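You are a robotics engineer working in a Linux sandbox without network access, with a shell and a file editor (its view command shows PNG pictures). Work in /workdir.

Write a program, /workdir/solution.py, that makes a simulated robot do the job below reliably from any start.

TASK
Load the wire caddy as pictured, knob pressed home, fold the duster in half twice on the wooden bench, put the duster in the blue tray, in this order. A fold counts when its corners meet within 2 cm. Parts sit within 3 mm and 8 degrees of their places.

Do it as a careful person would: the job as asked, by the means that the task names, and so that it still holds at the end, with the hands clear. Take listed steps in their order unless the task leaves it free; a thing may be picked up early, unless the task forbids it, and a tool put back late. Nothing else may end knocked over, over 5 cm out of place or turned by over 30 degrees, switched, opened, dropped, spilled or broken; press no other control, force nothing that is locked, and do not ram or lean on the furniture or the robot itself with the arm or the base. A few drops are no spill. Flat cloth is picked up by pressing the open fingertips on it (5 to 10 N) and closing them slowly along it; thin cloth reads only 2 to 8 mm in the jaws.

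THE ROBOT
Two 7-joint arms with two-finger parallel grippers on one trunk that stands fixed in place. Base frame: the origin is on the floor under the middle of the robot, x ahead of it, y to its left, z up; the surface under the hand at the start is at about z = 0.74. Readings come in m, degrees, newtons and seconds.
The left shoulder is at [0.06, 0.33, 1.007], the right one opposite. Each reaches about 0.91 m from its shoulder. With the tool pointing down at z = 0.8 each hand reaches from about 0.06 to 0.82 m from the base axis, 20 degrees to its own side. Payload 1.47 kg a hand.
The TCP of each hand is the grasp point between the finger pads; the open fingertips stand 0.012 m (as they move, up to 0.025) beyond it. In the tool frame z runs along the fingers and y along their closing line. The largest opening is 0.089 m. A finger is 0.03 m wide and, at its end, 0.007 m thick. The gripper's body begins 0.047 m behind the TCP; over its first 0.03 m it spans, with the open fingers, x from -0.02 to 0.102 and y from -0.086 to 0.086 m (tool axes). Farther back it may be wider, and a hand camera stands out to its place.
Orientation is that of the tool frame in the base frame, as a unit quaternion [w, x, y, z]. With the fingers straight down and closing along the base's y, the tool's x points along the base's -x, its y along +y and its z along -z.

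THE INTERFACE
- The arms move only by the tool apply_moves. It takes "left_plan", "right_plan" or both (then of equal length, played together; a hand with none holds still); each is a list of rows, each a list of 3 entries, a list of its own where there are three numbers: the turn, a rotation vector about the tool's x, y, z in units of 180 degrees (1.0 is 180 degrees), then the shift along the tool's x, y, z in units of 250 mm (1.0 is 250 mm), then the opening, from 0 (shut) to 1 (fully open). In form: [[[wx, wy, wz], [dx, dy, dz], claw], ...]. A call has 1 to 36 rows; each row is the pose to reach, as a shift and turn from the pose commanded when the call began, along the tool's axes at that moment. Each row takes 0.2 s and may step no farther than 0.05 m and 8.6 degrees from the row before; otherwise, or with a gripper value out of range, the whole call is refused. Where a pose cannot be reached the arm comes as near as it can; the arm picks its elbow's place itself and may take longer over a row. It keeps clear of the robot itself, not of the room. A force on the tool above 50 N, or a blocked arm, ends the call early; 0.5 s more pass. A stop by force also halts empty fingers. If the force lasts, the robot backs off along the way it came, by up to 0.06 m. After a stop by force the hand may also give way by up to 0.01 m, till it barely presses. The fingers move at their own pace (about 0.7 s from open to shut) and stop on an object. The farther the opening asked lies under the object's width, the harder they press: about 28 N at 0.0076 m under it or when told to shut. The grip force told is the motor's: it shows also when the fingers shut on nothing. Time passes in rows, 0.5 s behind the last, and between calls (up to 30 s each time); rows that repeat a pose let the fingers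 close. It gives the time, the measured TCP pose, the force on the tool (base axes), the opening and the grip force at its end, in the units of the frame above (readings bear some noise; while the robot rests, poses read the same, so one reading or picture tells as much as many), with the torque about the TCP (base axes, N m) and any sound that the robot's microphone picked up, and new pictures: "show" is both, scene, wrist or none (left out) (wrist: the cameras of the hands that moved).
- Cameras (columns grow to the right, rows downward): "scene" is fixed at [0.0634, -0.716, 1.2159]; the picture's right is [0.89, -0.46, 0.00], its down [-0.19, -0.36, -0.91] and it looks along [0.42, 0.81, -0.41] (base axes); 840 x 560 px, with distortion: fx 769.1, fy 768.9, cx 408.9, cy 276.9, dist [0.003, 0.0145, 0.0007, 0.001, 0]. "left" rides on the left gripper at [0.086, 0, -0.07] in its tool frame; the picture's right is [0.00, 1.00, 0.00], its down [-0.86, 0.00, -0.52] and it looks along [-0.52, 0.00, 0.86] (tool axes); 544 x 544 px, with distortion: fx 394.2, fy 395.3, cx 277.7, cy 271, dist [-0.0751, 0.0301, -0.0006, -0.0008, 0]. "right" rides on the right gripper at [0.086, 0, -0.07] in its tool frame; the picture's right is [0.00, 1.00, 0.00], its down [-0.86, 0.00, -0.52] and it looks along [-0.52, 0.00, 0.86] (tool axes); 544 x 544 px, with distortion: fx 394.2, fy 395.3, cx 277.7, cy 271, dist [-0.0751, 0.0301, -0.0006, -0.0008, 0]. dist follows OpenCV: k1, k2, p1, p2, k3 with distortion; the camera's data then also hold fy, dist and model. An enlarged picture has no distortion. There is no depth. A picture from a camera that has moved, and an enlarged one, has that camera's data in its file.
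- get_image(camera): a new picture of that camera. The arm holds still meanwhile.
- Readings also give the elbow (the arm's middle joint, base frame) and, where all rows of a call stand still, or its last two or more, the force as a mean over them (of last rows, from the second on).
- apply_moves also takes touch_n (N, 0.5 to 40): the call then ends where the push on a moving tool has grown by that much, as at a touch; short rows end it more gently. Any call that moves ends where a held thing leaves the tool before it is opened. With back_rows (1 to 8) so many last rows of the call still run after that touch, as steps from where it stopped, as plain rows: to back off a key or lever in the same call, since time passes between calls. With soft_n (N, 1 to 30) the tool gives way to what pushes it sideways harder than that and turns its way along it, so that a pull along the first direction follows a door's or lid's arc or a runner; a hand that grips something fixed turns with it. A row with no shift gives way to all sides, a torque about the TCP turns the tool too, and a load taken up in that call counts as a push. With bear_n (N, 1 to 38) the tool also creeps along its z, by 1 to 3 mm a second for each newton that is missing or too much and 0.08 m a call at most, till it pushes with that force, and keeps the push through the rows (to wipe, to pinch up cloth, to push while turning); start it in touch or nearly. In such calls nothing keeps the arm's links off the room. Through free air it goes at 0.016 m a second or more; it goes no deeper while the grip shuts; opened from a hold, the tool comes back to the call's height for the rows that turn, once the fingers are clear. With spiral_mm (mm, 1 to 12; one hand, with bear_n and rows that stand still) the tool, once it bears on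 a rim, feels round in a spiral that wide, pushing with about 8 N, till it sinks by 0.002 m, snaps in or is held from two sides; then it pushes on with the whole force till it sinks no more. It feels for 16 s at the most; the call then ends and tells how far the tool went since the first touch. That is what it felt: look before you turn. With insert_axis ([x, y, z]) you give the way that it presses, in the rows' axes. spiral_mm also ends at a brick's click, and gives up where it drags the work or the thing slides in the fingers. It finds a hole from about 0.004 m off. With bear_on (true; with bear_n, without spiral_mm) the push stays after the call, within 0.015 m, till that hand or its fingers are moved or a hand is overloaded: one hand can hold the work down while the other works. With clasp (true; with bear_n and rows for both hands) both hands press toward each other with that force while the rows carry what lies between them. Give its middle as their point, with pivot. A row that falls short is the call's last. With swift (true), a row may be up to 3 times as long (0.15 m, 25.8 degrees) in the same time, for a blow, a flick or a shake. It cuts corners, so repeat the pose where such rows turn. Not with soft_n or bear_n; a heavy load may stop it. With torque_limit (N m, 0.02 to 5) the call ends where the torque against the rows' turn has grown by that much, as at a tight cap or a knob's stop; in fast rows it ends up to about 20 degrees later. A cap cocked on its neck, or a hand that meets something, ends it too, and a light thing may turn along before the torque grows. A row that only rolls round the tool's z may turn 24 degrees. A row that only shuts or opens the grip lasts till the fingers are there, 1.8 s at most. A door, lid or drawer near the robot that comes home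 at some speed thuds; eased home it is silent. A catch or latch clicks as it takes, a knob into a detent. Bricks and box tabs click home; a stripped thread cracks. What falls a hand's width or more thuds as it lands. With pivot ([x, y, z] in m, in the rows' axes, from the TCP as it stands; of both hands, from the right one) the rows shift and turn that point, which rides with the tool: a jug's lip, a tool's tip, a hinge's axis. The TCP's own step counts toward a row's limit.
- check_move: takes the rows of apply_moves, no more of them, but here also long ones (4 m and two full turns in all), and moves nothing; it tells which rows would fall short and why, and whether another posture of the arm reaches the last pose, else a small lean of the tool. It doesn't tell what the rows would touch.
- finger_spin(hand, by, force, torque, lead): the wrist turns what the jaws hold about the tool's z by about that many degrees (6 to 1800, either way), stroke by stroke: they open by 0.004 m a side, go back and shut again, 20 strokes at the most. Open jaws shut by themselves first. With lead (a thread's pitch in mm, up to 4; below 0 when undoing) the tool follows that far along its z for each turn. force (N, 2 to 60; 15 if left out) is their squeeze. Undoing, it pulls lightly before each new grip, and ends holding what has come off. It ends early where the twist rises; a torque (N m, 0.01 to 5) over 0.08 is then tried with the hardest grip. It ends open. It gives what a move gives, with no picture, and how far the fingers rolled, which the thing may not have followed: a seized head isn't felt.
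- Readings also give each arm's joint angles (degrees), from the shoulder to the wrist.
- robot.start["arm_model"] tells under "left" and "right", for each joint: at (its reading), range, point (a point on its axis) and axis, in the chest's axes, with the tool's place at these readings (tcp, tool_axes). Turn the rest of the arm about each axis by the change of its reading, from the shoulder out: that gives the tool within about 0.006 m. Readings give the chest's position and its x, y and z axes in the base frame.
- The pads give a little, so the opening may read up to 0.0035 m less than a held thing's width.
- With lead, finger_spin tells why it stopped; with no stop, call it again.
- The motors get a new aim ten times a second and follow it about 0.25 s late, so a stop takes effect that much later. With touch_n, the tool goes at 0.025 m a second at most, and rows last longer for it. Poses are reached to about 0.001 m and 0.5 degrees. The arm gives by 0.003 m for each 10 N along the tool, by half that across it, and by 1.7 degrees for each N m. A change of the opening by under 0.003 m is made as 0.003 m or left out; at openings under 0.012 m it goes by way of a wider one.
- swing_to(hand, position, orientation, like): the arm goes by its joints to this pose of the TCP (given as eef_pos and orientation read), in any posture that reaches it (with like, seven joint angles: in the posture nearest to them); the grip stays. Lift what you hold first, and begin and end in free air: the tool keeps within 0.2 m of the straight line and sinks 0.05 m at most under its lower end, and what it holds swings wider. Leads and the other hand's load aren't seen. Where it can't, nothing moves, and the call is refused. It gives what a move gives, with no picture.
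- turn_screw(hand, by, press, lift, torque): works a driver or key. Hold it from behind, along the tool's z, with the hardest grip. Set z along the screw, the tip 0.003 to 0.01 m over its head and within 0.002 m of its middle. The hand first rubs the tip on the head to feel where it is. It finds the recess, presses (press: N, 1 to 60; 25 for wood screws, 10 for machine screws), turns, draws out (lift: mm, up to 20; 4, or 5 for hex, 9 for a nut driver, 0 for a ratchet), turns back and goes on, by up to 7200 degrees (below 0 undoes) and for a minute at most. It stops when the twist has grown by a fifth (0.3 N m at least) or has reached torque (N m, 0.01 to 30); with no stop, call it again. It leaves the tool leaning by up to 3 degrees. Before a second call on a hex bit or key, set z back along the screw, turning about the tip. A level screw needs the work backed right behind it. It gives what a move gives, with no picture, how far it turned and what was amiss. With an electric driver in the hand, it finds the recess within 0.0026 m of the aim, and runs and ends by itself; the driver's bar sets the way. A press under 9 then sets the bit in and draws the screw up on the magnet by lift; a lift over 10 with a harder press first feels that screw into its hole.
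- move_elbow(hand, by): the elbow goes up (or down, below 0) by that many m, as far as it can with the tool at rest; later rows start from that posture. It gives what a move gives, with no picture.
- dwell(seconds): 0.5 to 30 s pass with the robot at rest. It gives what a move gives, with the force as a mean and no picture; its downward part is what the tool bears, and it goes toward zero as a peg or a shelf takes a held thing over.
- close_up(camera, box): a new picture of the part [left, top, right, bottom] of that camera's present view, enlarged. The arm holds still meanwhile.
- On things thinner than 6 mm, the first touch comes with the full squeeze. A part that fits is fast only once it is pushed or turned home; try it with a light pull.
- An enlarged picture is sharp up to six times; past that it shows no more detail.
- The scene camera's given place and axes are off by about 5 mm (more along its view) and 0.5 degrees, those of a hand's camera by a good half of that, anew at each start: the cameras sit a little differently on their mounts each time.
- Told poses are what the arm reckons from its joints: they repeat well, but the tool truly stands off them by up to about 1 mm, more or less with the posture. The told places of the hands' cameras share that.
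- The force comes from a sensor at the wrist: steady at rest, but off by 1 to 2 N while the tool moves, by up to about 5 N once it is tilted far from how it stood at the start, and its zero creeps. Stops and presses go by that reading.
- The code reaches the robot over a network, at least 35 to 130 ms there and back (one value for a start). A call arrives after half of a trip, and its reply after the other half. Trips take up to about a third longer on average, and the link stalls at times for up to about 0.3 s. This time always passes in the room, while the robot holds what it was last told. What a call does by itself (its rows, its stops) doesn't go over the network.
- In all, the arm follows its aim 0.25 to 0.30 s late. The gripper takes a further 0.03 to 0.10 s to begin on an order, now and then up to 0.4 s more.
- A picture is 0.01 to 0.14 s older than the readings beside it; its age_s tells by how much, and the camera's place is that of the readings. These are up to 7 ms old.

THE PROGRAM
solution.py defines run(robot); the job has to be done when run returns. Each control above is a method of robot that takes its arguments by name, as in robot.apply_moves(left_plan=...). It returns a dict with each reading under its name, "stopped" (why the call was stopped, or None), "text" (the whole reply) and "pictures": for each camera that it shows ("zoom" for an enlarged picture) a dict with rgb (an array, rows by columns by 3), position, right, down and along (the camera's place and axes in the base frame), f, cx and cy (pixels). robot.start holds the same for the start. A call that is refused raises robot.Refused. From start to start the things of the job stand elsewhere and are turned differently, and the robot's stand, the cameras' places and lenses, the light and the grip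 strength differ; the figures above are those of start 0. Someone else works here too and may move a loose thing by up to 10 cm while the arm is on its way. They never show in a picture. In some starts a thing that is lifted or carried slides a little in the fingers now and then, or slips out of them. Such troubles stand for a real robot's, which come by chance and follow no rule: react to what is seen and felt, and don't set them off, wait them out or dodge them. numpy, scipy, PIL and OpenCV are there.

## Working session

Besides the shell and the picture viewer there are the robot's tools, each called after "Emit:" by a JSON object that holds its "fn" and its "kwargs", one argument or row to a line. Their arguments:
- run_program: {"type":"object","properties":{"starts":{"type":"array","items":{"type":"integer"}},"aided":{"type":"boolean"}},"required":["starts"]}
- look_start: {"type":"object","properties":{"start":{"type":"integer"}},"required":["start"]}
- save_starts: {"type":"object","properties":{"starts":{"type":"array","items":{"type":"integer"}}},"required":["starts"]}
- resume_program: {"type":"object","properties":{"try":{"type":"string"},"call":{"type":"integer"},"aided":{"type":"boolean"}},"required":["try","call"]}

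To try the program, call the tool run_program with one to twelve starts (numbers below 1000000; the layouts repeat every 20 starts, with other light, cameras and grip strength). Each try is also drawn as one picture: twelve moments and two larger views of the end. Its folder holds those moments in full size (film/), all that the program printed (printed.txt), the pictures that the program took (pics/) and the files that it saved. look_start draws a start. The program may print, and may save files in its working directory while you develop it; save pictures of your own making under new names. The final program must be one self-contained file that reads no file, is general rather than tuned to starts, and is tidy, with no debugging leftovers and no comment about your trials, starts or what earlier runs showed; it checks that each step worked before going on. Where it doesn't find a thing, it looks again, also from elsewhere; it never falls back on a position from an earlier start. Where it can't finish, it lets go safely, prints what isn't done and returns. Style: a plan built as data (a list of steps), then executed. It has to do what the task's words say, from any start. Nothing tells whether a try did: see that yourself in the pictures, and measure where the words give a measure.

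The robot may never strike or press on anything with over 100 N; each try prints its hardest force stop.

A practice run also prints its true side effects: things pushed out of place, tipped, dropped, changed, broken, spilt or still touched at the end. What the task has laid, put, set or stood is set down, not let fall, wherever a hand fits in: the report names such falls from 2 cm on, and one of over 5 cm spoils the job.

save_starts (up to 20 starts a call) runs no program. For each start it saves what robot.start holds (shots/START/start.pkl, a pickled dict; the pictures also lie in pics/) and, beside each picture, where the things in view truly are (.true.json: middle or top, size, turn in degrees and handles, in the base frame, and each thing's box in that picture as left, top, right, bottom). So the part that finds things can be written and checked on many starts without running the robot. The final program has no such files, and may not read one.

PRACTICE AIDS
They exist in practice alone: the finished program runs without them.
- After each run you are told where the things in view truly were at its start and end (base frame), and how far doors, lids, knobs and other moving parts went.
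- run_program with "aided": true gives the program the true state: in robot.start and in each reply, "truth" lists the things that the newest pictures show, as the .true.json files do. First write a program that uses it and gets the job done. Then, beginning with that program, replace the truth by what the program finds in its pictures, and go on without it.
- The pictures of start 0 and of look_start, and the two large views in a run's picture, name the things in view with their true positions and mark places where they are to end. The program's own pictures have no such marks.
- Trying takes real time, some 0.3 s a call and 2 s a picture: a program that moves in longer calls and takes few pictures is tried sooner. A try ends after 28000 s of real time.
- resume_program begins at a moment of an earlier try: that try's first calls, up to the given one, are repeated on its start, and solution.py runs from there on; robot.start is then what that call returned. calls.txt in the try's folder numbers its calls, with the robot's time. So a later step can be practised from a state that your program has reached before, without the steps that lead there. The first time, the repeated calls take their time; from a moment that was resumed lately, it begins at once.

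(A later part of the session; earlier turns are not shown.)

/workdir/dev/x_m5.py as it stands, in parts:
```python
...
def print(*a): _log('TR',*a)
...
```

```bash
cd /workdir && wc -l dev/src/* && cat dev/src/6*.py
```

```text
  171 dev/src/10_geometry.py
  304 dev/src/20_view.py
  233 dev/src/30_find.py
  210 dev/src/40_rig.py
  382 dev/src/50_caddy.py
  547 dev/src/60_duster.py
   60 dev/src/70_run.py
 1907 total
# ---------------------------------------------------------------- finding the duster and the tray

DUSTER_SIDE = 0.266
FLAT, HALF, QUARTER = (0.269, 0.269), (0.138, 0.270), (0.135, 0.137)
LAYER = 0.005
TRAY_SIDE, TRAY_FLOOR, TRAY_RIM = 0.215, 0.744, 0.765
SPACING = 0.002

Corner = namedtuple("Corner", "index at ahead behind flaw")


class Cloth:
    """The duster's outline on the bench, anticlockwise and evenly spaced, and the rectangle round it."""

    def __init__(self, outline, creased, shade_at):
        self.creased, self.smooth, self.shade_at = creased, creased < 0.015, shade_at
        if cv2.contourArea(np.float32(outline), True) < 0:
            outline = outline[::-1]
        outline = ndimage.gaussian_filter1d(outline, 1.5, axis=0, mode="wrap")
        along = np.r_[0, np.cumsum(length(np.roll(outline, -1, 0) - outline))]
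        stations = np.arange(0, along[-1], SPACING)
        self.outline = np.stack([np.interp(stations, along[:-1], outline[:, k], period=along[-1]) for k in (0, 1)]
                                + [0 * stations], 1)
        self.area = area_of(outline)
        middle, angle, _ = rectangle_of(outline)
        self.frame = Pose(point(middle, 0), turn(Z * square_to(angle)))
        self.size = np.ptp(self.frame.into(self.outline), axis=0)[:2]

    def corner(self, far, left):
        """The outline's outermost point toward one corner of the rectangle; far and left are 1 or -1."""
        return self.outline[(self.frame.into(self.outline) @ [far, left, 0]).argmax()]

    def rim(self, outward, beside):
        """The outline's outermost point in a direction, on the line through a point."""
        abreast = self.outline[abs((self.outline - beside) @ np.cross(Z, outward)) < 0.012]
        reach = (abreast - beside) @ outward
        return point(beside, 0) + outward * np.median(reach[reach > reach.max() - 0.01])

    def sides(self):
        """The widths at both ends along x, then those along y."""
        widths = []
        for way, other, extent in ((0, 1, self.size[1]), (1, 0, self.size[0])):
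            outward = self.frame.axes[:, way]
            for end in (1, -1):
                beside = self.frame.at + self.frame.axes[:, other] * end * max(extent / 2 - 0.025, 0)
                widths.append((self.rim(outward, beside) - self.rim(-outward, beside)) @ outward)
        return np.reshape(widths, (2, 2))

    def is_block(self, size, slack=0.012):
        """Whether it lies as a full, smooth rectangle of this size along x and y."""
        gaps = [length(self.corner(*signs) - self.frame.out(point(self.size / 2 * signs, 0)))
                for signs in ((1, 1), (1, -1), (-1, 1), (-1, -1))]
        return (np.all(abs(self.sides().T - size) < slack) and np.all(self.size < np.add(size, 2 * slack))
                and max(gaps) < 0.022 and self.smooth)

    def ledge(self, outward, beside):
        """How far the upper layer ends within the rim, on the line through a point; its edge shows as a dark line."""
        depths, rim = np.arange(0.0035, 0.035, 0.0005), self.rim(outward, beside)
        strip = rim + np.arange(-0.012, 0.0121, 0.002)[:, None, None] * np.cross(Z, outward) - depths[:, None] * outward
        shade = self.shade_at(strip).mean(0)
        rise = shade[6:] - shade[:-6]
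        return depths[3 + rise.argmax()] if rise.max() > 0.08 else 0.0

    def corners(self):
        """Points of the outline that could be the cloth's own corners: sharp and about square."""
        count = len(self.outline)
        ahead, behind = (unit(np.roll(self.outline, -way * 12, 0) - self.outline) for way in (1, -1))
        angles = np.degrees(np.arctan2(np.cross(ahead, behind)[:, 2], (ahead * behind).sum(1))) % 360
        found = []
        for index in np.flatnonzero((angles < 128) & (angles == ndimage.minimum_filter1d(angles, 17, mode="wrap"))):
            arms = [self.outline[(index + way * np.arange(4, 15)) % count] for way in (1, -1)]
            ways = [unit(arm[-3:].mean(0) - arm[:3].mean(0)) for arm in arms]
            angle = np.degrees(np.arccos(ways[0] @ ways[1]))
            if 25 < angle < 140:
                meet = np.linalg.solve(np.stack([ways[0], -ways[1]], 1)[:2], (arms[1].mean(0) - arms[0].mean(0))[:2])
                blunt = length(arms[0].mean(0) + meet[0] * ways[0] - self.outline[index])
                found.append(Corner(index, self.outline[index], *ways, abs(angle - 90) / 20 + blunt / 0.002))
        return found

    def hems(self, near_only):
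        """Pairs of corners with one whole side of the cloth between them, the likeliest first."""
        pairs = []
        for first in self.corners():
            for second in self.corners():
                along = (second.index - first.index) % len(self.outline) * SPACING
                chord = second.at - first.at
                near = chord[1] < 0
                if 0.21 < along < 0.30 and 0.215 < length(chord) < DUSTER_SIDE + 0.012 and (near or not near_only):
                    flaw = first.flaw + second.flaw + abs(along - DUSTER_SIDE) / 0.012
                    pairs.append((flaw + 3.5 * unit(chord)[0] ** 2 + near, first, second))
        return [pair[1:] for pair in sorted(pairs, key=lambda pair: pair[0])]

    def shows_in(self, view, near, z):
        """Whether the view shows the outline round a point where it was."""
        inward = np.cross(Z, unit(np.roll(self.outline, -3, 0) - np.roll(self.outline, 3, 0)))
        close = length(self.outline[:, :2] - near[:2]) < 0.045
        margin = 0.008 if self.smooth else 0.016
        inside, outside = (self.outline[close] + way * margin * inward[close] + Z * z for way in (1, -1))
        return share_painted(view, "duster", inside) > 0.7 and share_painted(view, "duster", outside, False) < 0.35


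def find_cloth(view, middle, z):
    """The duster as the view shows it at height z, and whether all of it is in the picture."""
    plan = Map(view, middle, 0.36, z, 0.001)
    patches = plan.patches(plan.of(painted(view, "duster")) > 0.5, thinnest=0.004, gaps=0.004)
    if not patches or area_of(patches[0]) < 0.005:
        return None, False
    cells = np.int32((patches[0] - plan.origin)[:, ::-1] / plan.cell)
    inside = cv2.erode(cv2.fillPoly(np.zeros(plan.seen.shape, np.uint8), [cells], 1), plan.disc(0.024)) > 0
    shade = np.log(view.rgb[..., 1] + 15)
    creases = cv2.morphologyEx(plan.of(shade), cv2.MORPH_BLACKHAT, plan.disc(0.006)) > 0.12
    cloth = Cloth(patches[0], (creases & inside).sum() / max(inside.sum(), 1),
                  lambda points: sample(shade, view.project(points + Z * z)))
    halo = cloth.outline + 0.006 * unit(cloth.outline - cloth.frame.at) + Z * z
    return cloth, view.sees(halo).mean() > 0.99


def find_tray(view, middle, jig):
    """The tray's frame, on its floor; the fingers and the duster may hide a part of it."""
    plan = Map(view, middle, 0.36, TRAY_RIM, 0.003)
    blue = plan.of(painted(view, "blue", True)) * (jig.floor(plan.points, 0.02) == BENCH_Z)
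    hidden = cv2.dilate(plan.of(painted(view, "duster", True) | (view.value < 45)), plan.disc(0.006))
    other = plan.seen * (1 - blue) * (1 - hidden)
    offsets = np.stack(np.meshgrid(*[np.arange(-56, 57) * plan.cell] * 2, [0], indexing="ij"), -1)[:, :, 0]
    best, best_merit = None, 0.2
    for angle in range(-44, 45, 2):
        square = np.clip((TRAY_SIDE / 2 - abs(offsets @ turn(Z * angle)).max(-1)) / plan.cell + 0.5, 0, 1)
        merit = cv2.filter2D(blue - 3 * other, -1, square / square.sum(), borderType=cv2.BORDER_CONSTANT)
        merit -= 0.1 * length(plan.points[..., :2] - middle[:2])
        if merit.max() > best_merit:
            best_merit = merit.max()
            best = Pose(point(plan.points.reshape(-1, 3)[merit.argmax()], TRAY_FLOOR), turn(Z * angle))
    return best


# ---------------------------------------------------------------- folding

CLEAR_Z = 0.90
ROUNDS = 6
FACING = {"left": -90, "right": -270}
LIFTING = [(-0.02, 0.29), (-0.185, 0.29), (-0.185, 0.253)]
DRAWING = [(-0.095, 0.223), (0.089, 0.03), (0.109, 0.012)]
LANDING_TILTS = (22, 18, 14, 10, 6)
PINCH_HOVER, PINCH_OPENING, PINCH_WIDTH = 0.06, 0.040, 0.002
EDGE_BITE, TOP_BITE, CORNER_INSET = 0.028, 0.052, 0.030
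PINCH_TILT, PINCH_FORCE = 4, 7
TRAY_LOOKOUTS = [(-0.04, -0.64), (0.0, -0.48), (0.0, -0.76), (0.12, -0.62)]

Grip = namedtuple("Grip", "hand inward inset")
Scoop = namedtuple("Scoop", "layers height bite aside tilt force least")
TWO_LAYERS = Scoop(layers=2, height=0.007, bite=0.039, aside=0.012, tilt=28, force=7, least=0.0055)
FOUR_LAYERS = Scoop(layers=3, height=0.012, bite=0.046, aside=0.008, tilt=36, force=8, least=0.0078)
Fold = namedtuple("Fold", "layers insets overhang slack")
FIRST_FOLD = Fold(layers=1, insets={"left": 0.004, "right": 0.0}, overhang=0.042, slack=0.014)
SECOND_FOLD = Fold(layers=2, insets={"left": 0.0}, overhang=0.042, slack=0.0)


def by_tips(tips, yaw, lean=np.zeros(3), width=0.008):
    """The hand's pose with its fingertips at a point."""
    return along_fingers(Pose(tips, tool_axes(yaw, lean)), -tip_reach(width))


def tips_of(hand):
    return along_fingers(hand, tip_reach(0.008)).at


def pinch_pose(side, edge, inward, yaw, bite=EDGE_BITE):
    """The open hand with its inner finger by the bite within the edge; leaned sideways if that is far to reach."""
    tips = point(edge + inward * (bite - PINCH_OPENING / 2), BENCH_Z + LAYER + 0.002)
    hands = [by_tips(tips, yaw, pointing(inward, PINCH_TILT) + inward * sideways, PINCH_OPENING)
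             for sideways in (0, 3, -3, 6, -6, 9, -9)]
    return min(hands, key=lambda hand: strain(side, hand.moved(Z * PINCH_HOVER)))


def scoop_stages(edge, inward, yaw, scoop):
    """Poses and openings by which one finger pins a stack while the other slides under its edge."""
    for width in np.arange(scoop.height / np.sin(np.radians(scoop.tilt)) - 0.007, scoop.bite + 0.012, 0.0034)[::-1]:
        tilt = np.arcsin(scoop.height / (width + 0.007))
        pinned = point(edge + inward * scoop.bite, BENCH_Z + scoop.height)
        tips = pinned - width / 2 * (inward * np.cos(tilt) + Z * np.sin(tilt))
        yield by_tips(tips, yaw, pointing(inward, np.degrees(tilt)), width), width


def arc_pose(start, end, yaw, first_lean, last_lean, share):
    """The hand part of the way along the arch that its fingertips follow in a fold."""
    tips = start + (end - start) * (1 - np.cos(np.pi * share)) / 2 + Z * 0.08 * np.sin(np.pi * share)
    return by_tips(tips, yaw, (1 - share) * first_lean + share * last_lean)


class Folder:
    """Spreads the duster, folds it and lays it in the tray."""

    def __init__(self, rig, loader):
        self.rig, self.loader = rig, loader
        self.tray, self.last_seen, self.laid_out = None, None, 0.0
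        self.doubted, self.laid_back = np.zeros(3), False

    # ---- looking

    def park(self, *sides):
        for side in sides:
            if not self.rig.is_at(side, PARKED[side], 0.03):
                self.rig.move(side, *self.rig.way_over(side, PARKED[side], CLEAR_Z + 0.04))
                self.rig.unwind(side, PARKED[side])

    def look_down(self, side, xy):
        """A view from straight above a point, the other hand out of the way."""
        rig, lookout = self.rig, camera_over(point(xy, BENCH_Z) - X * 0.08, 0.46, -180, 10)
        self.park(*set(SHOULDERS) - {side})
        if not rig.is_at(side, lookout, 0.07):
            rig.opening[side] = FULL_WIDTH
            rig.move(side, *rig.way_over(side, lookout, CLEAR_Z))
            rig.unwind(side, lookout)
        return rig.look(side)

    def see_tray(self):
        jig = self.loader.jig
        known = [] if self.tray is None else [self.tray.at[:2]]
        for xy in known + [jig.board.at[:2] + offset for offset in TRAY_LOOKOUTS]:
            view = self.look_down("right", xy)
            self.tray = find_tray(view, xy, jig)
            if self.tray is not None:
                return view
        raise Setback("the tray is not in sight")

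    def spot(self):
        """The middle of the free bench between the board, the tray, the leaflet and the front edge."""
        board = self.loader.jig.board.at
        left, right = board[1] - BOARD_HALF[0], self.tray.at[1] + 0.54 * TRAY_SIDE
        spot = np.array([board[0] - 0.022, max((left + right) / 2, left - 0.21), 0])
        farthest = by_tips(spot + [0.145, -0.105, BENCH_Z + PINCH_HOVER], 90)
        return spot - X * min(strain("right", farthest), 0.016)

    def see(self, layers=1):
        """The duster's whole outline."""
        if self.tray is None:
            self.see_tray()
        xy = self.spot() if self.last_seen is None else self.last_seen
        others = [self.spot() + Y * shift for shift in (0.0, -0.3, 0.25)]
        for _ in range(6):
            view = self.look_down("left" if xy[1] > -0.12 else "right", xy)
            cloth, whole = find_cloth(view, xy, BENCH_Z + layers * LAYER)
            if cloth is None and not others:
                break
            if whole or cloth is not None and length(cloth.frame.at[:2] - xy[:2]) < 0.02:
                self.last_seen = cloth.frame.at
                return cloth
            xy = others.pop(0) if cloth is None else cloth.frame.at
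        raise Setback("the duster is not in sight")

    # ---- handling

    def carry(self, ways, step=0.03):
        if not self.rig.play(ways, step):
            raise Setback(f"the hands were stopped ({self.rig.state['stopped']})")
        for side, way in ways.items():
            if not self.rig.is_at(side, way[-1], 0.025):
                raise Setback(f"the {side} hand does not reach {np.round(way[-1].at, 2)}")

    def holding(self, sides, least=PINCH_WIDTH):
        if min(self.rig.width(side) for side in sides) < least:
            raise Setback("the duster is not in the fingers")

    def come_down(self, cloth, hands, opening, layers, force):
        """Brings the open hands to their poses at the duster's edge, after a last look at it."""
        rig = self.rig
        self.park(*set(SHOULDERS) - set(hands))
        hovers = {side: hand.moved(Z * PINCH_HOVER) for side, hand in hands.items()}
        rig.opening.update({side: opening for side in hands})
        self.carry({side: [rig.pose(side).at_least(CLEAR_Z), hover.at_height(CLEAR_Z), hover]
                    for side, hover in hovers.items()}, ROW_STEP)
        if not all(rig.is_at(side, hover, 0.005) for side, hover in hovers.items()):
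            self.carry({side: [hover] for side, hover in hovers.items()})
        confirmed, self.doubted = length(cloth.frame.at - self.doubted) < 0.005, np.zeros(3)
        for side, hover in hovers.items():
            if not rig.is_at(side, hover, 0.008):
                raise Setback(f"the {side} hand does not reach the duster")
            if not confirmed and not cloth.shows_in(rig.look(side), tips_of(hover), BENCH_Z + layers * LAYER):
                self.doubted = cloth.frame.at
                raise Setback("the duster is no longer where it was")
        self.carry({side: [hand.moved(Z * 0.025)] for side, hand in hands.items()}, 0.02)
        rig.play({side: [hand] for side, hand in hands.items()}, 0.005, touch_n=force)

    def pinch(self, cloth, grips, layers=1):
        """Takes the cloth: the outer finger sweeps it against the inner one, which keeps its place."""
        self.come_down(cloth, {side: grip.hand for side, grip in grips.items()}, PINCH_OPENING, layers, PINCH_FORCE)
        widths = [PINCH_OPENING] * 2 + list(np.linspace(PINCH_OPENING, 0, 8)[1:]) + [0] * 2
        creep = {side: [grip.inward * (PINCH_OPENING - max(width, LAYER)) / 2 for width in widths]
                 for side, grip in grips.items()}
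        self.rig.fingers({side: widths for side in grips}, creep, bear_n=PINCH_FORCE)
        self.holding(grips)

    def scoop(self, cloth, side, inward, scoop):
        """Takes all layers of the folded duster together, near the middle of one end."""
        rig, ahead = self.rig, cloth.frame.axes[:, 0]
        edge = cloth.rim(-inward, cloth.frame.at - ahead * scoop.aside)
        stages = list(scoop_stages(edge, inward, heading(-ahead), scoop))
        self.come_down(cloth, {side: stages[0][0]}, stages[0][1], scoop.layers, 12)
        rig.fingers({side: [stages[0][1]] * 3}, bear_n=scoop.force)
        rise = Z * (rig.pose(side).at - stages[0][0].at)
        rig.apply({side + "_plan": [rig.row(side, hand.moved(rise), width) for hand, width in stages[1:]]}, {})
        rig.fingers({side: [0.004, 0]})
        self.holding([side], scoop.least)

    def release(self, sides, opening=0.036):
        """Opens the fingers and draws them out along their length."""
        rig = self.rig
        rig.fingers({side: [0.6 * opening, opening, opening] for side in sides})
        outs = {side: along_fingers(rig.pose(side), -0.05) for side in sides}
        rig.play({side: [along_fingers(out, 0.025), out, out.at_least(CLEAR_Z)]
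                  for side, out in outs.items()}, 0.02)
        for side in sides:
            rig.rise(side, CLEAR_Z)

    def recover(self):
        """After a setback: lowers what the hands still hold onto the bench, and lets go."""
        rig = self.rig
        shut = [side for side in SHOULDERS if rig.opening[side] == 0]
        if any(rig.width(side) > PINCH_WIDTH for side in shut):
            hands = {side: rig.pose(side) for side in shut}
            rig.play({side: [hand.at_height(min(hand.at[2], BENCH_Z + 0.055))] for side, hand in hands.items()}, 0.02)
        if shut:
            self.release(shut)

    # ---- spreading

    def has_room(self, side, hand, width=PINCH_OPENING):
        rim = np.concatenate(face_edges([TRAY_SIDE / 2] * 2, TRAY_RIM - TRAY_FLOOR, (40, 40), 0))[:, 0]
        obstacles = np.concatenate([self.loader.fixtures(), self.tray.out(rim)])
        return (strain(side, hand.moved(Z * PINCH_HOVER)) < 0.004 and abs(wrist_roll(side, hand)) < 165
                and self.loader.clearance(hand.moved(Z * 0.003), width, obstacles) > 0)

    def hem_grip(self, side, corner, hem, inset, yaw, bite):
        """A grip by one of the hems that leave a corner, or None if the hand has no room there."""
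        inward = toward(yaw + 90) * np.sign(np.cross(hem, corner.ahead + corner.behind)[2])
        hand = pinch_pose(side, corner.at + hem * inset, inward, yaw, bite)
        return Grip(hand, inward, inset) if self.has_room(side, hand) else None

    def corner_grip(self, side, corner, hem, chord, bites):
        """A grip on a corner from which the hand can turn to face the other one along the chord."""
        middle = bearing(side, corner.at) - 180
        for bite, (inset, swing) in product(bites, ((0.024, 30), (0.030, 15), (0.036, 10))):
            yaw = heading(chord) + np.clip(wrap(heading(hem) - heading(chord)), -swing, swing)
            yaw = np.clip(FACING[side] + wrap(yaw - FACING[side]), middle - 160, middle + 160)
            grip = self.hem_grip(side, corner, hem, inset, yaw, bite)
            if grip is not None and abs(wrap(yaw - heading(chord))) < 45:
                return grip
        return None

    def take_hem(self, cloth, hem, bites):
        """Lays the duster out by the two ends of a hem, if both hands have room there."""
        first, second = hem
        ends = sorted([(first, first.ahead, second.at - first.at), (second, second.behind, first.at - second.at)],
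                      key=lambda end: end[0].at[1])
        grips = {side: self.corner_grip(side, *end, bites) for side, end in zip(("right", "left"), ends)}
        if all(grips.values()):
            self.lay_out(cloth, grips)
        return all(grips.values())

    def drag(self, cloth, hem):
        """Draws a hem's right corner some way toward its place, with whichever hand can take it."""
        corner = min(hem, key=lambda corner: corner.at[1])
        way = self.spot() + [0.08, -0.14, 0] - corner.at
        choices = product((0.024, 0.036, 0.050, 0.065), ("right", "left"), (corner.ahead, corner.behind))
        for inset, side, edge in choices if length(way) > 0.03 else ():
            grip = self.hem_grip(side, corner, edge, inset, heading(edge), EDGE_BITE)
            if grip is not None:
                self.pinch(cloth, {side: grip})
                start = self.rig.pose(side)
                end = start.moved(unit(way) * min(length(way), 0.08))
                self.carry({side: [start.moved(Z * 0.012), end.moved(Z * 0.012), end.moved(Z * 0.004)]}, 0.02)
                self.release([side])
                return True
        return False

    def lay_out(self, cloth, grips):
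        """Lifts the duster by two corners till it hangs free, and draws it out flat on the bench."""
        self.pinch(cloth, grips)
        spot = self.spot()

        def stretched(side, *stations):
            way = 1 if side == "left" else -1
            return [by_tips(spot + [x, way * (0.128 - grips[side].inset), BENCH_Z + height], FACING[side])
                    for x, height in stations]

        self.carry({side: [self.rig.pose(side).moved(Z * 0.08)] + stretched(side, *LIFTING) for side in grips})
        self.holding(grips)
        self.carry({side: stretched(side, *DRAWING) for side in grips}, 0.016)
        self.last_seen, self.laid_out = spot, cloth.area
        self.release(grips)

    def trail(self, side):
        """Lifts the duster with one hand till it hangs free, and draws it out toward that hand's side."""
        rig, spot, way = self.rig, self.spot(), Y * (1 if side == "left" else -1)
        high, drawn, low = (by_tips(spot + way * along + Z * (BENCH_Z + height), -180, pointing(-way, tilt))
                            for along, height, tilt in ((-0.20, 0.385, 45), (0.12, 0.035, 20), (0.14, 0.014, 20)))
        rig.move(side, rig.pose(side).at_height(1.05), high, step=0.03)
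        self.holding([side])
        self.carry({side: [drawn, low]}, 0.02)
        self.last_seen = spot
        self.release([side])

    def shake_out(self, cloth):
        """Takes the duster's top layer at its outermost tip, so that the rest falls open."""
        middle = cloth.outline.mean(0)
        for tip in sorted(cloth.outline[::4], key=lambda tip: -length(tip - middle - [0.02, 0.02, 0])):
            inward = unit(middle - tip)
            for side, square in product(SHOULDERS, (90, -90)):
                hand = pinch_pose(side, tip, inward, heading(inward) + square, TOP_BITE)
                if self.has_room(side, hand):
                    self.pinch(cloth, {side: Grip(hand, inward, 0)})
                    return self.trail(side)
        raise Setback("neither hand has room to take the duster")

    def open_further(self, cloth, stubborn):
        """One move toward a flat duster: by a whole hem where one shows, or else by any tip."""
        doubled = cloth.smooth and cloth.area < 0.045
        for hem in cloth.hems(near_only=doubled or stubborn)[:2]:
            if not doubled and (self.take_hem(cloth, hem, [EDGE_BITE]) or self.drag(cloth, hem)):
                return
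            if self.take_hem(cloth, hem, [TOP_BITE] if doubled else [EDGE_BITE, TOP_BITE]):
                return
        self.shake_out(cloth)

    def spread(self):
        """Gets the duster to lie flat; where laying it out has gained nothing, it is taken by its other side."""
        for _ in range(ROUNDS):
            cloth = self.see()
            if cloth.is_block(FLAT):
                return
            stubborn, self.laid_out = abs(cloth.area - self.laid_out) < 0.004, 0.0
            self.open_further(cloth, stubborn)
        raise Setback("the duster does not lie flat")

    # ---- folding

    def fold_over(self, cloth, way, fold):
        """Lays the held edge on the opposite one, draws the slack out of the upper half, and lets go."""
        rig, sides = self.rig, list(fold.insets)
        starts, taken = {side: rig.pose(side) for side in sides}, rig.width(sides[0])
        goals = {side: cloth.rim(way, tips_of(starts[side])) + np.cross(Z, way) * fold.insets[side] for side in sides}

        def arc(side, sixteenths, landing, drawn=0.0):
            start, (yaw, lean) = tips_of(starts[side]), yaw_and_lean(starts[side].axes)
            end = point(goals[side] - way * (fold.overhang - drawn), BENCH_Z + fold.layers * LAYER + 0.012)
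            return [arc_pose(start, end, yaw, lean, pointing(-way, landing - 220 * drawn), k / 16) for k in sixteenths]

        tilts = {side: min(LANDING_TILTS, key=lambda tilt: strain(side, along_fingers(arc(side, [16], tilt)[0], -0.05)))
                 for side in sides}
        self.carry({side: arc(side, range(1, 13), tilts[side]) for side in sides})
        self.holding(sides)
        if fold.layers > 1 and not self.laid_back and rig.width(sides[0]) < min(0.0067, taken - 0.0021):
            self.laid_back = True
            self.carry({side: arc(side, range(11, 0, -1), tilts[side]) for side in sides})
            self.release(sides)
            raise Setback("the duster has slid in the fingers")
        for side in sides:
            goals[side] += way * self.edge_shift(rig.look(side), goals[side], way, fold.layers)
        self.carry({side: arc(side, range(13, 17), tilts[side]) + arc(side, [16], tilts[side], fold.slack)
                    for side in sides}, 0.01)
        self.release(sides)

    @staticmethod
    def edge_shift(view, expected, way, layers):
        """How far the lying edge is beyond where it was expected."""
        across, along = np.arange(-0.05, 0.051, 0.005), np.arange(-0.03, 0.0301, 0.0005)
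        line = point(expected, BENCH_Z + layers * LAYER) + along[:, None] * way
        uv = view.project(line + across[:, None, None] * np.cross(Z, way))
        cloth = sample(np.float32(painted(view, "duster")), uv) > 0.5
        clear = (sample(view.free, uv) > 0.5).all(1) & cloth[:, :6].all(1) & ~cloth[:, -6:].any(1)
        return np.median(along[0] + cloth[clear].sum(1) * 0.0005) if clear.sum() > 2 else 0.0

    def fold_once(self):
        """Lays the far edge on the near one, with both hands."""
        cloth = self.see()
        if not cloth.is_block(FLAT):
            raise Undone("the duster does not lie flat")
        ahead, left = cloth.frame.axes[:, 0], cloth.frame.axes[:, 1]
        grips = {}
        for side, way in (("left", 1), ("right", -1)):
            edge = cloth.rim(ahead, cloth.corner(1, way) - left * way * CORNER_INSET)
            grips[side] = Grip(pinch_pose(side, edge, -ahead, heading(-way * left)), -ahead, CORNER_INSET)
        self.pinch(cloth, grips)
        self.fold_over(cloth, -ahead, FIRST_FOLD)

    def fold_twice(self):
        """Lays the left end on the right one."""
        cloth = self.see(2)
        ahead, left = cloth.frame.axes[:, 0], cloth.frame.axes[:, 1]
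        if not cloth.is_block(HALF) or max(cloth.ledge(-ahead, cloth.corner(-1, way) - left * way * 0.026)
                                           for way in (1, -1)) > 0.0125:
            raise Undone("the first fold is not even")
        self.scoop(cloth, "left", -left, TWO_LAYERS)
        self.fold_over(cloth, -left, SECOND_FOLD)
        folded, near_hem = self.see(3), cloth.frame.at - ahead * 0.045
        if not folded.is_block(QUARTER):
            raise Undone("the second fold is not even")
        in_place = abs((folded.frame.at - cloth.frame.at) @ ahead) < 0.006
        if in_place and 0.011 < (cloth.rim(-left, near_hem) - folded.rim(-left, near_hem)) @ left < 0.03:
            raise Undone("the upper half of the duster reaches beyond the lower one")

    # ---- putting away

    def over_tray(self, y, height):
        return by_tips(self.tray.out([-FOUR_LAYERS.aside, y, height]), heading(-self.tray.axes[:, 0]),
                       pointing(self.tray.axes[:, 1], 36))

    def overlap(self, cloth):
        """Which points of the duster's outline lie within the tray's rim."""
        return abs(self.tray.into(cloth.outline)[:, :2]).max(1) < TRAY_SIDE / 2

    def put_in_tray(self):
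        """Carries the folded duster over the tray and draws it out on the tray's floor."""
        rig, cloth = self.rig, self.see(3)
        if not cloth.is_block(QUARTER):
            raise Undone("the second fold is not even")
        self.see_tray()
        if self.overlap(cloth).all():
            return
        if self.overlap(cloth).any():
            raise Undone("the duster lies on the tray's rim")
        self.scoop(cloth, "right", cloth.frame.axes[:, 1], FOUR_LAYERS)
        self.carry({"right": [rig.pose("right").moved(rise) for rise in ([0, 0.03, 0.07], [0, 0.04, 0.14])]}, 0.025)
        for _ in range(3):
            self.carry({"right": [self.over_tray(0.06, 0.15)]}, 0.025)
            self.holding(["right"], FOUR_LAYERS.least - 0.001)
            expected = self.tray
            self.tray = find_tray(rig.look("right"), expected.at, self.loader.jig) or expected
            if length(self.tray.at - expected.at) < 0.012:
                self.tray = expected
                break
        self.carry({"right": [self.over_tray(0.06, 0.10), self.over_tray(-0.02, 0.025), self.over_tray(-0.033, 0.014)]},
                   0.012)
        self.last_seen = self.tray.at
        upper = rig.pose("right").axes[:, 1] * np.sign(rig.pose("right").axes[2, 1])
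        rig.fingers({"right": [0.016, 0.024, 0.030]}, {"right": [upper * shift for shift in (0.002, 0.006, 0.009)]})
        self.release(["right"], 0.030)

    def check_tray(self):
        cloth = find_cloth(self.see_tray(), self.tray.at, TRAY_FLOOR + 3 * LAYER)[0]
        if cloth is None or not self.overlap(cloth).all():
            raise Undone("the duster does not lie in the tray")
        if not cloth.is_block(QUARTER):
            raise Undone("the duster has not stayed folded")
        self.park(*SHOULDERS)
```

```bash
cd /workdir && cat > dev/corners.py <<'EOF'
import numpy as np, itertools
D={
424:[[0.373,-0.348,0.767],[0.375,-0.357,0.747],[0.373,-0.36,0.752],[0.374,-0.361,0.761]],
425:[[0.422,-0.384,0.766],[0.423,-0.388,0.747],[0.42,-0.393,0.752],[0.419,-0.394,0.76]],
426:[[0.317,-0.245,0.765],[0.316,-0.254,0.747],[0.312,-0.254,0.753],[0.315,-0.258,0.76]],
427:[[0.475,-0.255,0.768],[0.47,-0.263,0.747],[0.471,-0.265,0.752],[0.474,-0.268,0.763]],
428:[[0.364,-0.249,0.767],[0.366,-0.259,0.748],[0.363,-0.259,0.753],[0.363,-0.264,0.761]],
429:[[0.372,-0.396,0.767],[0.371,-0.399,0.747],[0.371,-0.407,0.752],[0.37,-0.407,0.76]],
430:[[0.317,-0.302,0.765],[0.318,-0.31,0.747],[0.316,-0.312,0.752],[0.315,-0.314,0.76]],
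431:[[0.416,-0.391,0.765],[0.415,-0.397,0.747],[0.414,-0.402,0.752],[0.415,-0.404,0.761]],
432:[[0.421,-0.293,0.768],[0.42,-0.3,0.747],[0.417,-0.303,0.752],[0.418,-0.306,0.763]],
433:[[0.374,-0.304,0.767],[0.381,-0.315,0.747],[0.376,-0.316,0.752],[0.375,-0.317,0.761]],
434:[[0.36,-0.36,0.765],[0.362,-0.368,0.747],[0.36,-0.371,0.753],[0.359,-0.372,0.762]],
435:[[0.338,-0.392,0.766],[0.345,-0.4,0.747],[0.343,-0.402,0.752],[0.345,-0.407,0.76]]}
def report(D):
    for k,c in D.items():
        c=np.array(c)*1000
        p=max(np.linalg.norm((a-b)[:2]) for a,b in itertools.combinations(c,2))
        s=max(np.linalg.norm(a-b) for a,b in itertools.combinations(c,2))
        m=np.linalg.norm(c-c.mean(0),axis=1).max()
        print(k,"plan %.1f  3D %.1f  from mean %.1f  stack %.0f"%(p,s,m,np.ptp(c[:,2])))
if __name__=="__main__": report(D)
EOF
python3 dev/corners.py
python3 - <<'EOF'
from PIL import Image
ims=[]
for r,ns in (("430",["164_left","170_left","176_left"]),):
    for n in ns: ims.append(Image.open(f"/workdir/runs/052_start{r}/pics/{n}.png").resize((400,400)))
import glob
l=sorted(glob.glob("/workdir/runs/052_start435/pics/*.png")); print([x.split('/')[-1][:-4] for x in l])
EOF
```

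```text
424 plan 13.0  3D 22.0  from mean 13.3  stack 20
425 plan 10.4  3D 19.4  from mean 11.4  stack 19
426 plan 13.2  3D 20.1  from mean 11.9  stack 18
427 plan 13.0  3D 23.0  from mean 13.3  stack 21
428 plan 15.0  3D 21.6  from mean 13.1  stack 19
429 plan 11.2  3D 20.2  from mean 12.3  stack 20
430 plan 12.2  3D 19.7  from mean 11.7  stack 18
431 plan 13.0  3D 19.0  from mean 11.6  stack 18
432 plan 13.3  3D 22.2  from mean 13.1  stack 21
433 plan 13.0  3D 23.9  from mean 13.9  stack 20
434 plan 12.0  3D 19.8  from mean 11.3  stack 18
435 plan 16.6  3D 21.8  from mean 13.6  stack 19
['000_left', '000_right', '000_scene', '002_right', '005_left', '007_left', '009_left', '012_left', '014_left', '022_left', '029_left', '032_left', '039_left', '047_left', '050_left', '057_left', '065_left', '068_left', '075_left', '083_left', '085_left', '100_left', '107_left', '114_left', '116_left', '123_left', '130_left', '133_left', '139_left', '146_left', '148_left', '155_left', '162_left', '168_left', '171_right', '174_left', '177_right', '178_left', '190_left', '191_left', '193_left', '194_right', '195_right', '201_left', '202_right', '208_left', '211_left', '218_left', '224_left', '225_left', '230_right', '232_right', '241_right', '248_right']
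```

```bash
cd /workdir && python3 - <<'EOF'
from PIL import Image
names=["430/pics/157_left","430/pics/164_left","430/pics/170_left","430/pics/176_left","435/pics/155_left","435/pics/162_left","435/pics/168_left","435/pics/174_left"]
im=Image.new("RGB",(4*330,2*330))
for i,n in enumerate(names):
    im.paste(Image.open(f"/workdir/runs/052_start{n}.png").resize((330,330)),(i%4*330,i//4*330))
im.save("/tmp/mo.png")
EOF
```

```text
(no output)
```

View /tmp/mo.png

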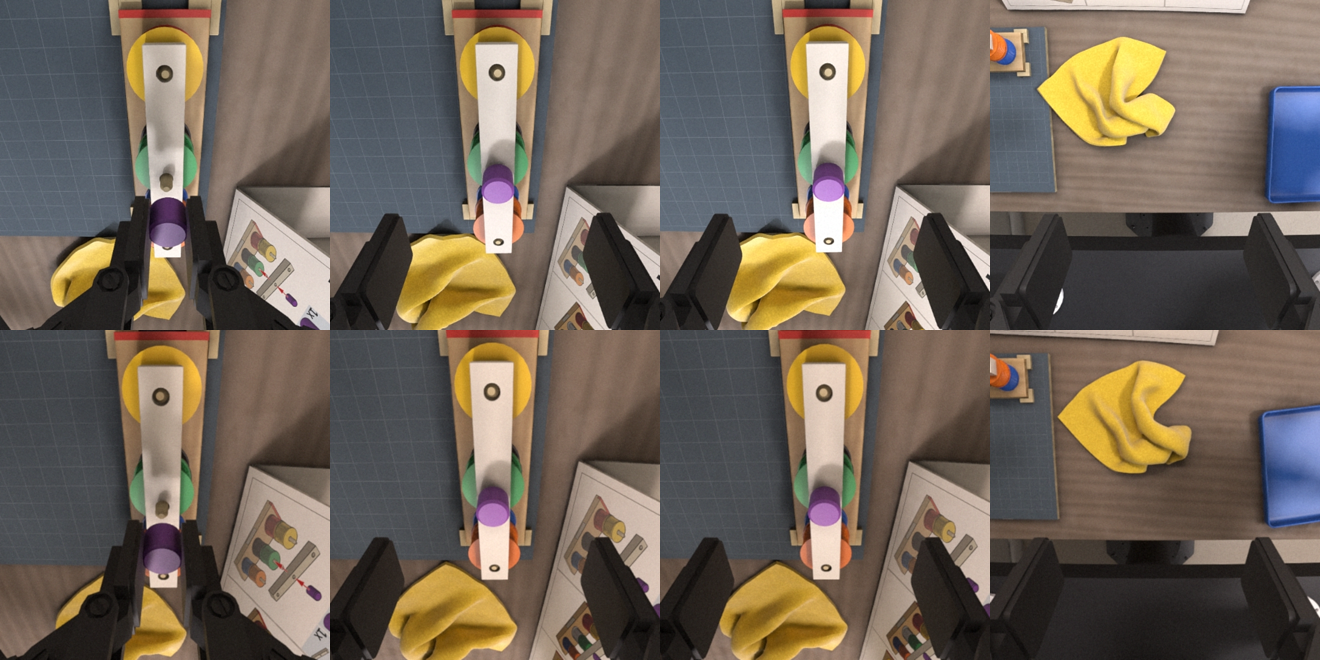

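```bash
cd /workdir && ls runs | sed 's/_start.*//' | uniq -c | tail -25; cat dev/hook.py; cat dev/x_res.py; cat dev/build.py; cat dev/x_f2.py | head -60
```

```text
      1 028
      1 029
     12 030
     10 031
      1 032
      1 033
      1 034
      1 035
     12 036
      9 037
      1 038
      1 039
     12 040
     12 041
     12 042
     10 043
     10 044
      6 045
      6 046
     12 047
     12 048
      1 049
      1 050
      1 051
     12 052


# ======== DEV HOOK ========
import pickle as _pk, time as _tm, functools as _ft, traceback as _tb
_S = {'n': 0, 'rig': None, 'truth': None, 'views': [], 't0': _tm.time()}
def _log(*a):
    t = _S['rig'].state['time_s'] if _S['rig'] else 0
    open('log.txt', 'a').write('%6.1f ' % t + ' '.join(_fmt(x) for x in a) + '\n')
def _fmt(x):
    if isinstance(x, Pose):
        if x.axes[2, 2] < 0:
            y, l = yaw_and_lean(x.axes); return '<%.1f %.1f %.1f y%.0f l%.1f,%.1f>' % (*(x.at * 1000), y, l[0], l[1])
        l = lean_of(x.axes[:, 2]); return '(%.1f %.1f %.1f h%.1f l%.1f,%.1f)' % (*(x.at * 1000), heading(x.axes[:, 0]), l[0], l[1])
    if isinstance(x, View): return 'V%d' % x.n
    if isinstance(x, np.ndarray): return str(np.round(x, 4).tolist()) if x.size < 14 else 'arr%s' % (x.shape,)
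    if isinstance(x, (float, np.floating)): return '%.4g' % x
    if isinstance(x, (list, tuple)): return '[' + ' '.join(_fmt(y) for y in x[:8]) + ']'
    if isinstance(x, (Jig, Loader, Rig, Folder)): return ''
    if isinstance(x, Cloth): return 'Cloth %s size %s sides %s area %.4f cr %.3f' % (_fmt(x.frame), np.round(x.size * 1000), np.round(x.sides().ravel() * 1000), x.area, x.creased)
    if isinstance(x, (Drum, Bar)): return x.colour
    return str(x)
def _wrap(cls, name, args=True):
    f = getattr(cls, name) if cls else globals()[name]
    @_ft.wraps(f)
    def g(*a, **k):
        try: r = f(*a, **k)
        except Setback as e:
            if not getattr(e, 'seen', 0): _log('!!', name, 'SETBACK', e); e.seen = 1
            raise
        _log(name, *(a if args else [x for x in a[1:2] if not isinstance(x, Cloth)]), '->', r); return r
    setattr(cls, name, g) if cls else globals().__setitem__(name, g)
_init = Rig.__init__
def _i(self, robot): _init(self, _Proxy(robot)); _S['rig'] = self
Rig.__init__ = _i
class _Proxy:
    def __init__(self, robot): self._r = robot
    def __getattr__(self, k): return getattr(self._r, k)
    def get_image(self, camera):
        r = self._r.get_image(camera=camera); _S['n'] += 1; _S['truth'] = r.get('truth'); _S['pic'] = r['pictures'][camera]; return r
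_look = Rig.look
def _l(self, side, holding=False, board=None):
    v = _look(self, side, holding, board); v.n = _S['n']; m = self.mounts[side]
    _S['views'].append(dict(n=v.n, side=side, pic={k: x for k, x in _S['pic'].items() if k != 'rgb'}, tool=(v.tool.at, v.tool.axes), mount=(m.at, m.axes),
        width=None if holding else self.width(side), gain=self.gains[side], truth=_S['truth'], t=self.state['time_s']))
    _pk.dump(_S['views'], open('views.pkl', 'wb'))
    d = [t for t in _S['truth'] or [] if t['name'] == 'duster']
    if d and _S.get('cloth'): _log('  V%d' % v.n, side, 'TRUE', [[round(c * 1000) for c in p] for p in d[0]['own_corners']].__repr__(), d[0]['lies_open'], d[0]['top_z'])
    return v
Rig.look = _l
def _report(tag, self, sides, k):
    s = self.state
    _log('  ', tag, *[x for h in sides for x in (h[0], self.pose(h), 'F%s w%.1f' % (s[h + '_ft_force'], s[h + '_gripper_width'] * 1000), 'J%d,%d,%d,%d,%d,%d' % tuple(s[h + '_joint angles'][:6]))], k or '',
         (s['stopped'] or '')[:90], *[key[:40] + ':' + str(s[key])[:110] for key in s if 'reach' in key or 'sound' in key or 'spiral' in key or 'heard' in key])
_play = Rig.play
def _p(self, ways, step=ROW_STEP, **k):
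    r = _play(self, ways, step, **k); _report('mv', self, ways, k)
    for h in ways:
        if r and not self.is_at(h, ways[h][-1], 0.003): _log('     OFF', h, ways[h][-1], self.state[h + '_joint angles'], self.state['text'][-200:] if 0 else '')
    return r
Rig.play = _p
_sw = Rig.swing
def _s(self, side, goal): _sw(self, side, goal); _report('SWING', self, [side], '')
Rig.swing = _s
_fing = Rig.fingers
def _f(self, o, *a, **k):
    _fing(self, o, *a, **k); _report('fg', self, o, k)
    if 'spiral_mm' in k: _log(self.state['text'][:400].replace('\n', ' | '))
Rig.fingers = _f
for _c, _n in ((Drum, 'find'), (Bar, 'find')):
    def _mk(f):
        def g(self, view, *a):
            r = f(self, view, *a); msg = ''
            if r is not None:
                T = [t for t in _S['truth'] or [] if t['name'] in ('wire reel', 'knob', 'top bar')]
                if T:
                    t = min(T, key=lambda t: length(r.at - t['centre'])); msg = 'err %s tilt %s' % (np.round((r.at - t['centre']) * 1000, 1), t['tilt'])
                msg += ' r%.2f' % rate(view, self.shape, r)
            _log('find', self, view, r, msg); return r
        return g
    setattr(_c, _n, _mk(getattr(_c, _n)))
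for _n in ('best_grip', 'measure_hold', 'rise_over', 'lower_onto', 'take', 'set_down', 'load', 'press_knob', 'find_jig', 'put_on'): _wrap(Loader, _n, False)
_wrap(None, 'find_caddy'); _wrap(None, 'find_mount', False); _wrap(Rig, 'reaches')
_mc = Loader.measure_caddy
def _m(self): _mc(self); _log('caddy', self.jig.caddy, [t['centre'] for t in _S['truth'] or [] if t['name'] == 'wire caddy'])
Loader.measure_caddy = _m
for _n in ('corner_grip', 'see', 'lay_out', 'shake_out', 'drag', 'trail', 'come_down', 'pinch', 'fold_over', 'fold_once', 'fold_twice', 'put_in_tray', 'spread', 'scoop', 'check_tray'):
    if _n != 'spot': _wrap(Folder, _n, False)
_wrap(None, 'find_tray', False); _wrap(Cloth, 'is_block', True); _wrap(Cloth, 'shows_in', False)
_es = Folder.edge_shift
def _e(*a): r = _es(*a); _log('edge_shift', a[1], r); return r
Folder.edge_shift = staticmethod(_e)
_co = attempt
def attempt(step, worker, refusal):
    _S['cloth'] = step.worker != 'loader'
    _log('=== STEP', step.title, 'real %.0f' % (_tm.time() - _S['t0']))
    r = _co(step, worker, refusal)
    if r: _log('!! FAILED', repr(r))
    return r
_run = run
def run(robot):
    try: _run(robot)
    except Exception:
        _log('!! CRASH', _tb.format_exc()); raise
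    _log('=== END real %.0f' % (_tm.time() - _S['t0']))
_ho = Folder.holding
def _h(self, sides, least=PINCH_WIDTH):
    side = list(sides)[0]
    if PEEK and self.rig.pose(side).at[2] > 0.95: self.rig.look(side)
    _ho(self, sides, least)
Folder.holding = _h
PEEK = 0
_gr=get_ready
def get_ready(rig):
    pics=rig.robot.start.setdefault('pictures',{})
    for side in SHOULDERS:
        if side not in pics: pics[side]=rig.robot.get_image(camera=side)['pictures'][side]
    _gr(rig)
def pretend(self, n):
    self.look_from_above((0.51,0.37),0.48)
    b=[t for t in _S['truth'] if t['name']=='wire caddy board'][0]['centre']
    self.jig=Jig(Pose([b[0]+0.1055,b[1],BOARD_Z],turn(Z*90)))
    for s in FULL[1:1+n]:
        name,post,h=s.arguments
        self.loaded[name]=np.array([post*POST_PITCH,0,CADDY_DECK+h+PARTS[name].height/2])
        self.places[name]=Pose(self.jig.caddy.out(self.loaded[name]),self.jig.caddy.axes)
    self.survey(); self.measure_caddy()
Loader.pretend=pretend
FULL=PLAN
import glob,sys
src=''.join(open(f).read() for f in sorted(glob.glob('/workdir/dev/src/*.py'))).rstrip()+'\n'
open('/workdir/dev/sol.py','w').write(src)
if __name__=='__main__' and len(sys.argv)>1 and sys.argv[1] in('dev','final'):
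    extra=''.join('\n'+a+'\n' for a in sys.argv[2:])
    open('/workdir/solution.py','w').write(src+(open('/workdir/dev/hook.py').read()+extra if sys.argv[1]=='dev' else ''))
def run(robot):
    rig,l,f=setup(robot); f.tray=Pose([.5086,-.215,TRAY_FLOOR]); f.last_seen=np.array([.40,.11,0]); _S['cloth']=1
    hold=Folder.holding
    def h(self,sides,least=0.002):
        rig.look(sides[0]); say('w%.1f'%(rig.width(sides[0])*1000))
    Folder.holding=h
    f.fold_twice(); c=f.see(3); say('end'); print(_fmt(c))
```

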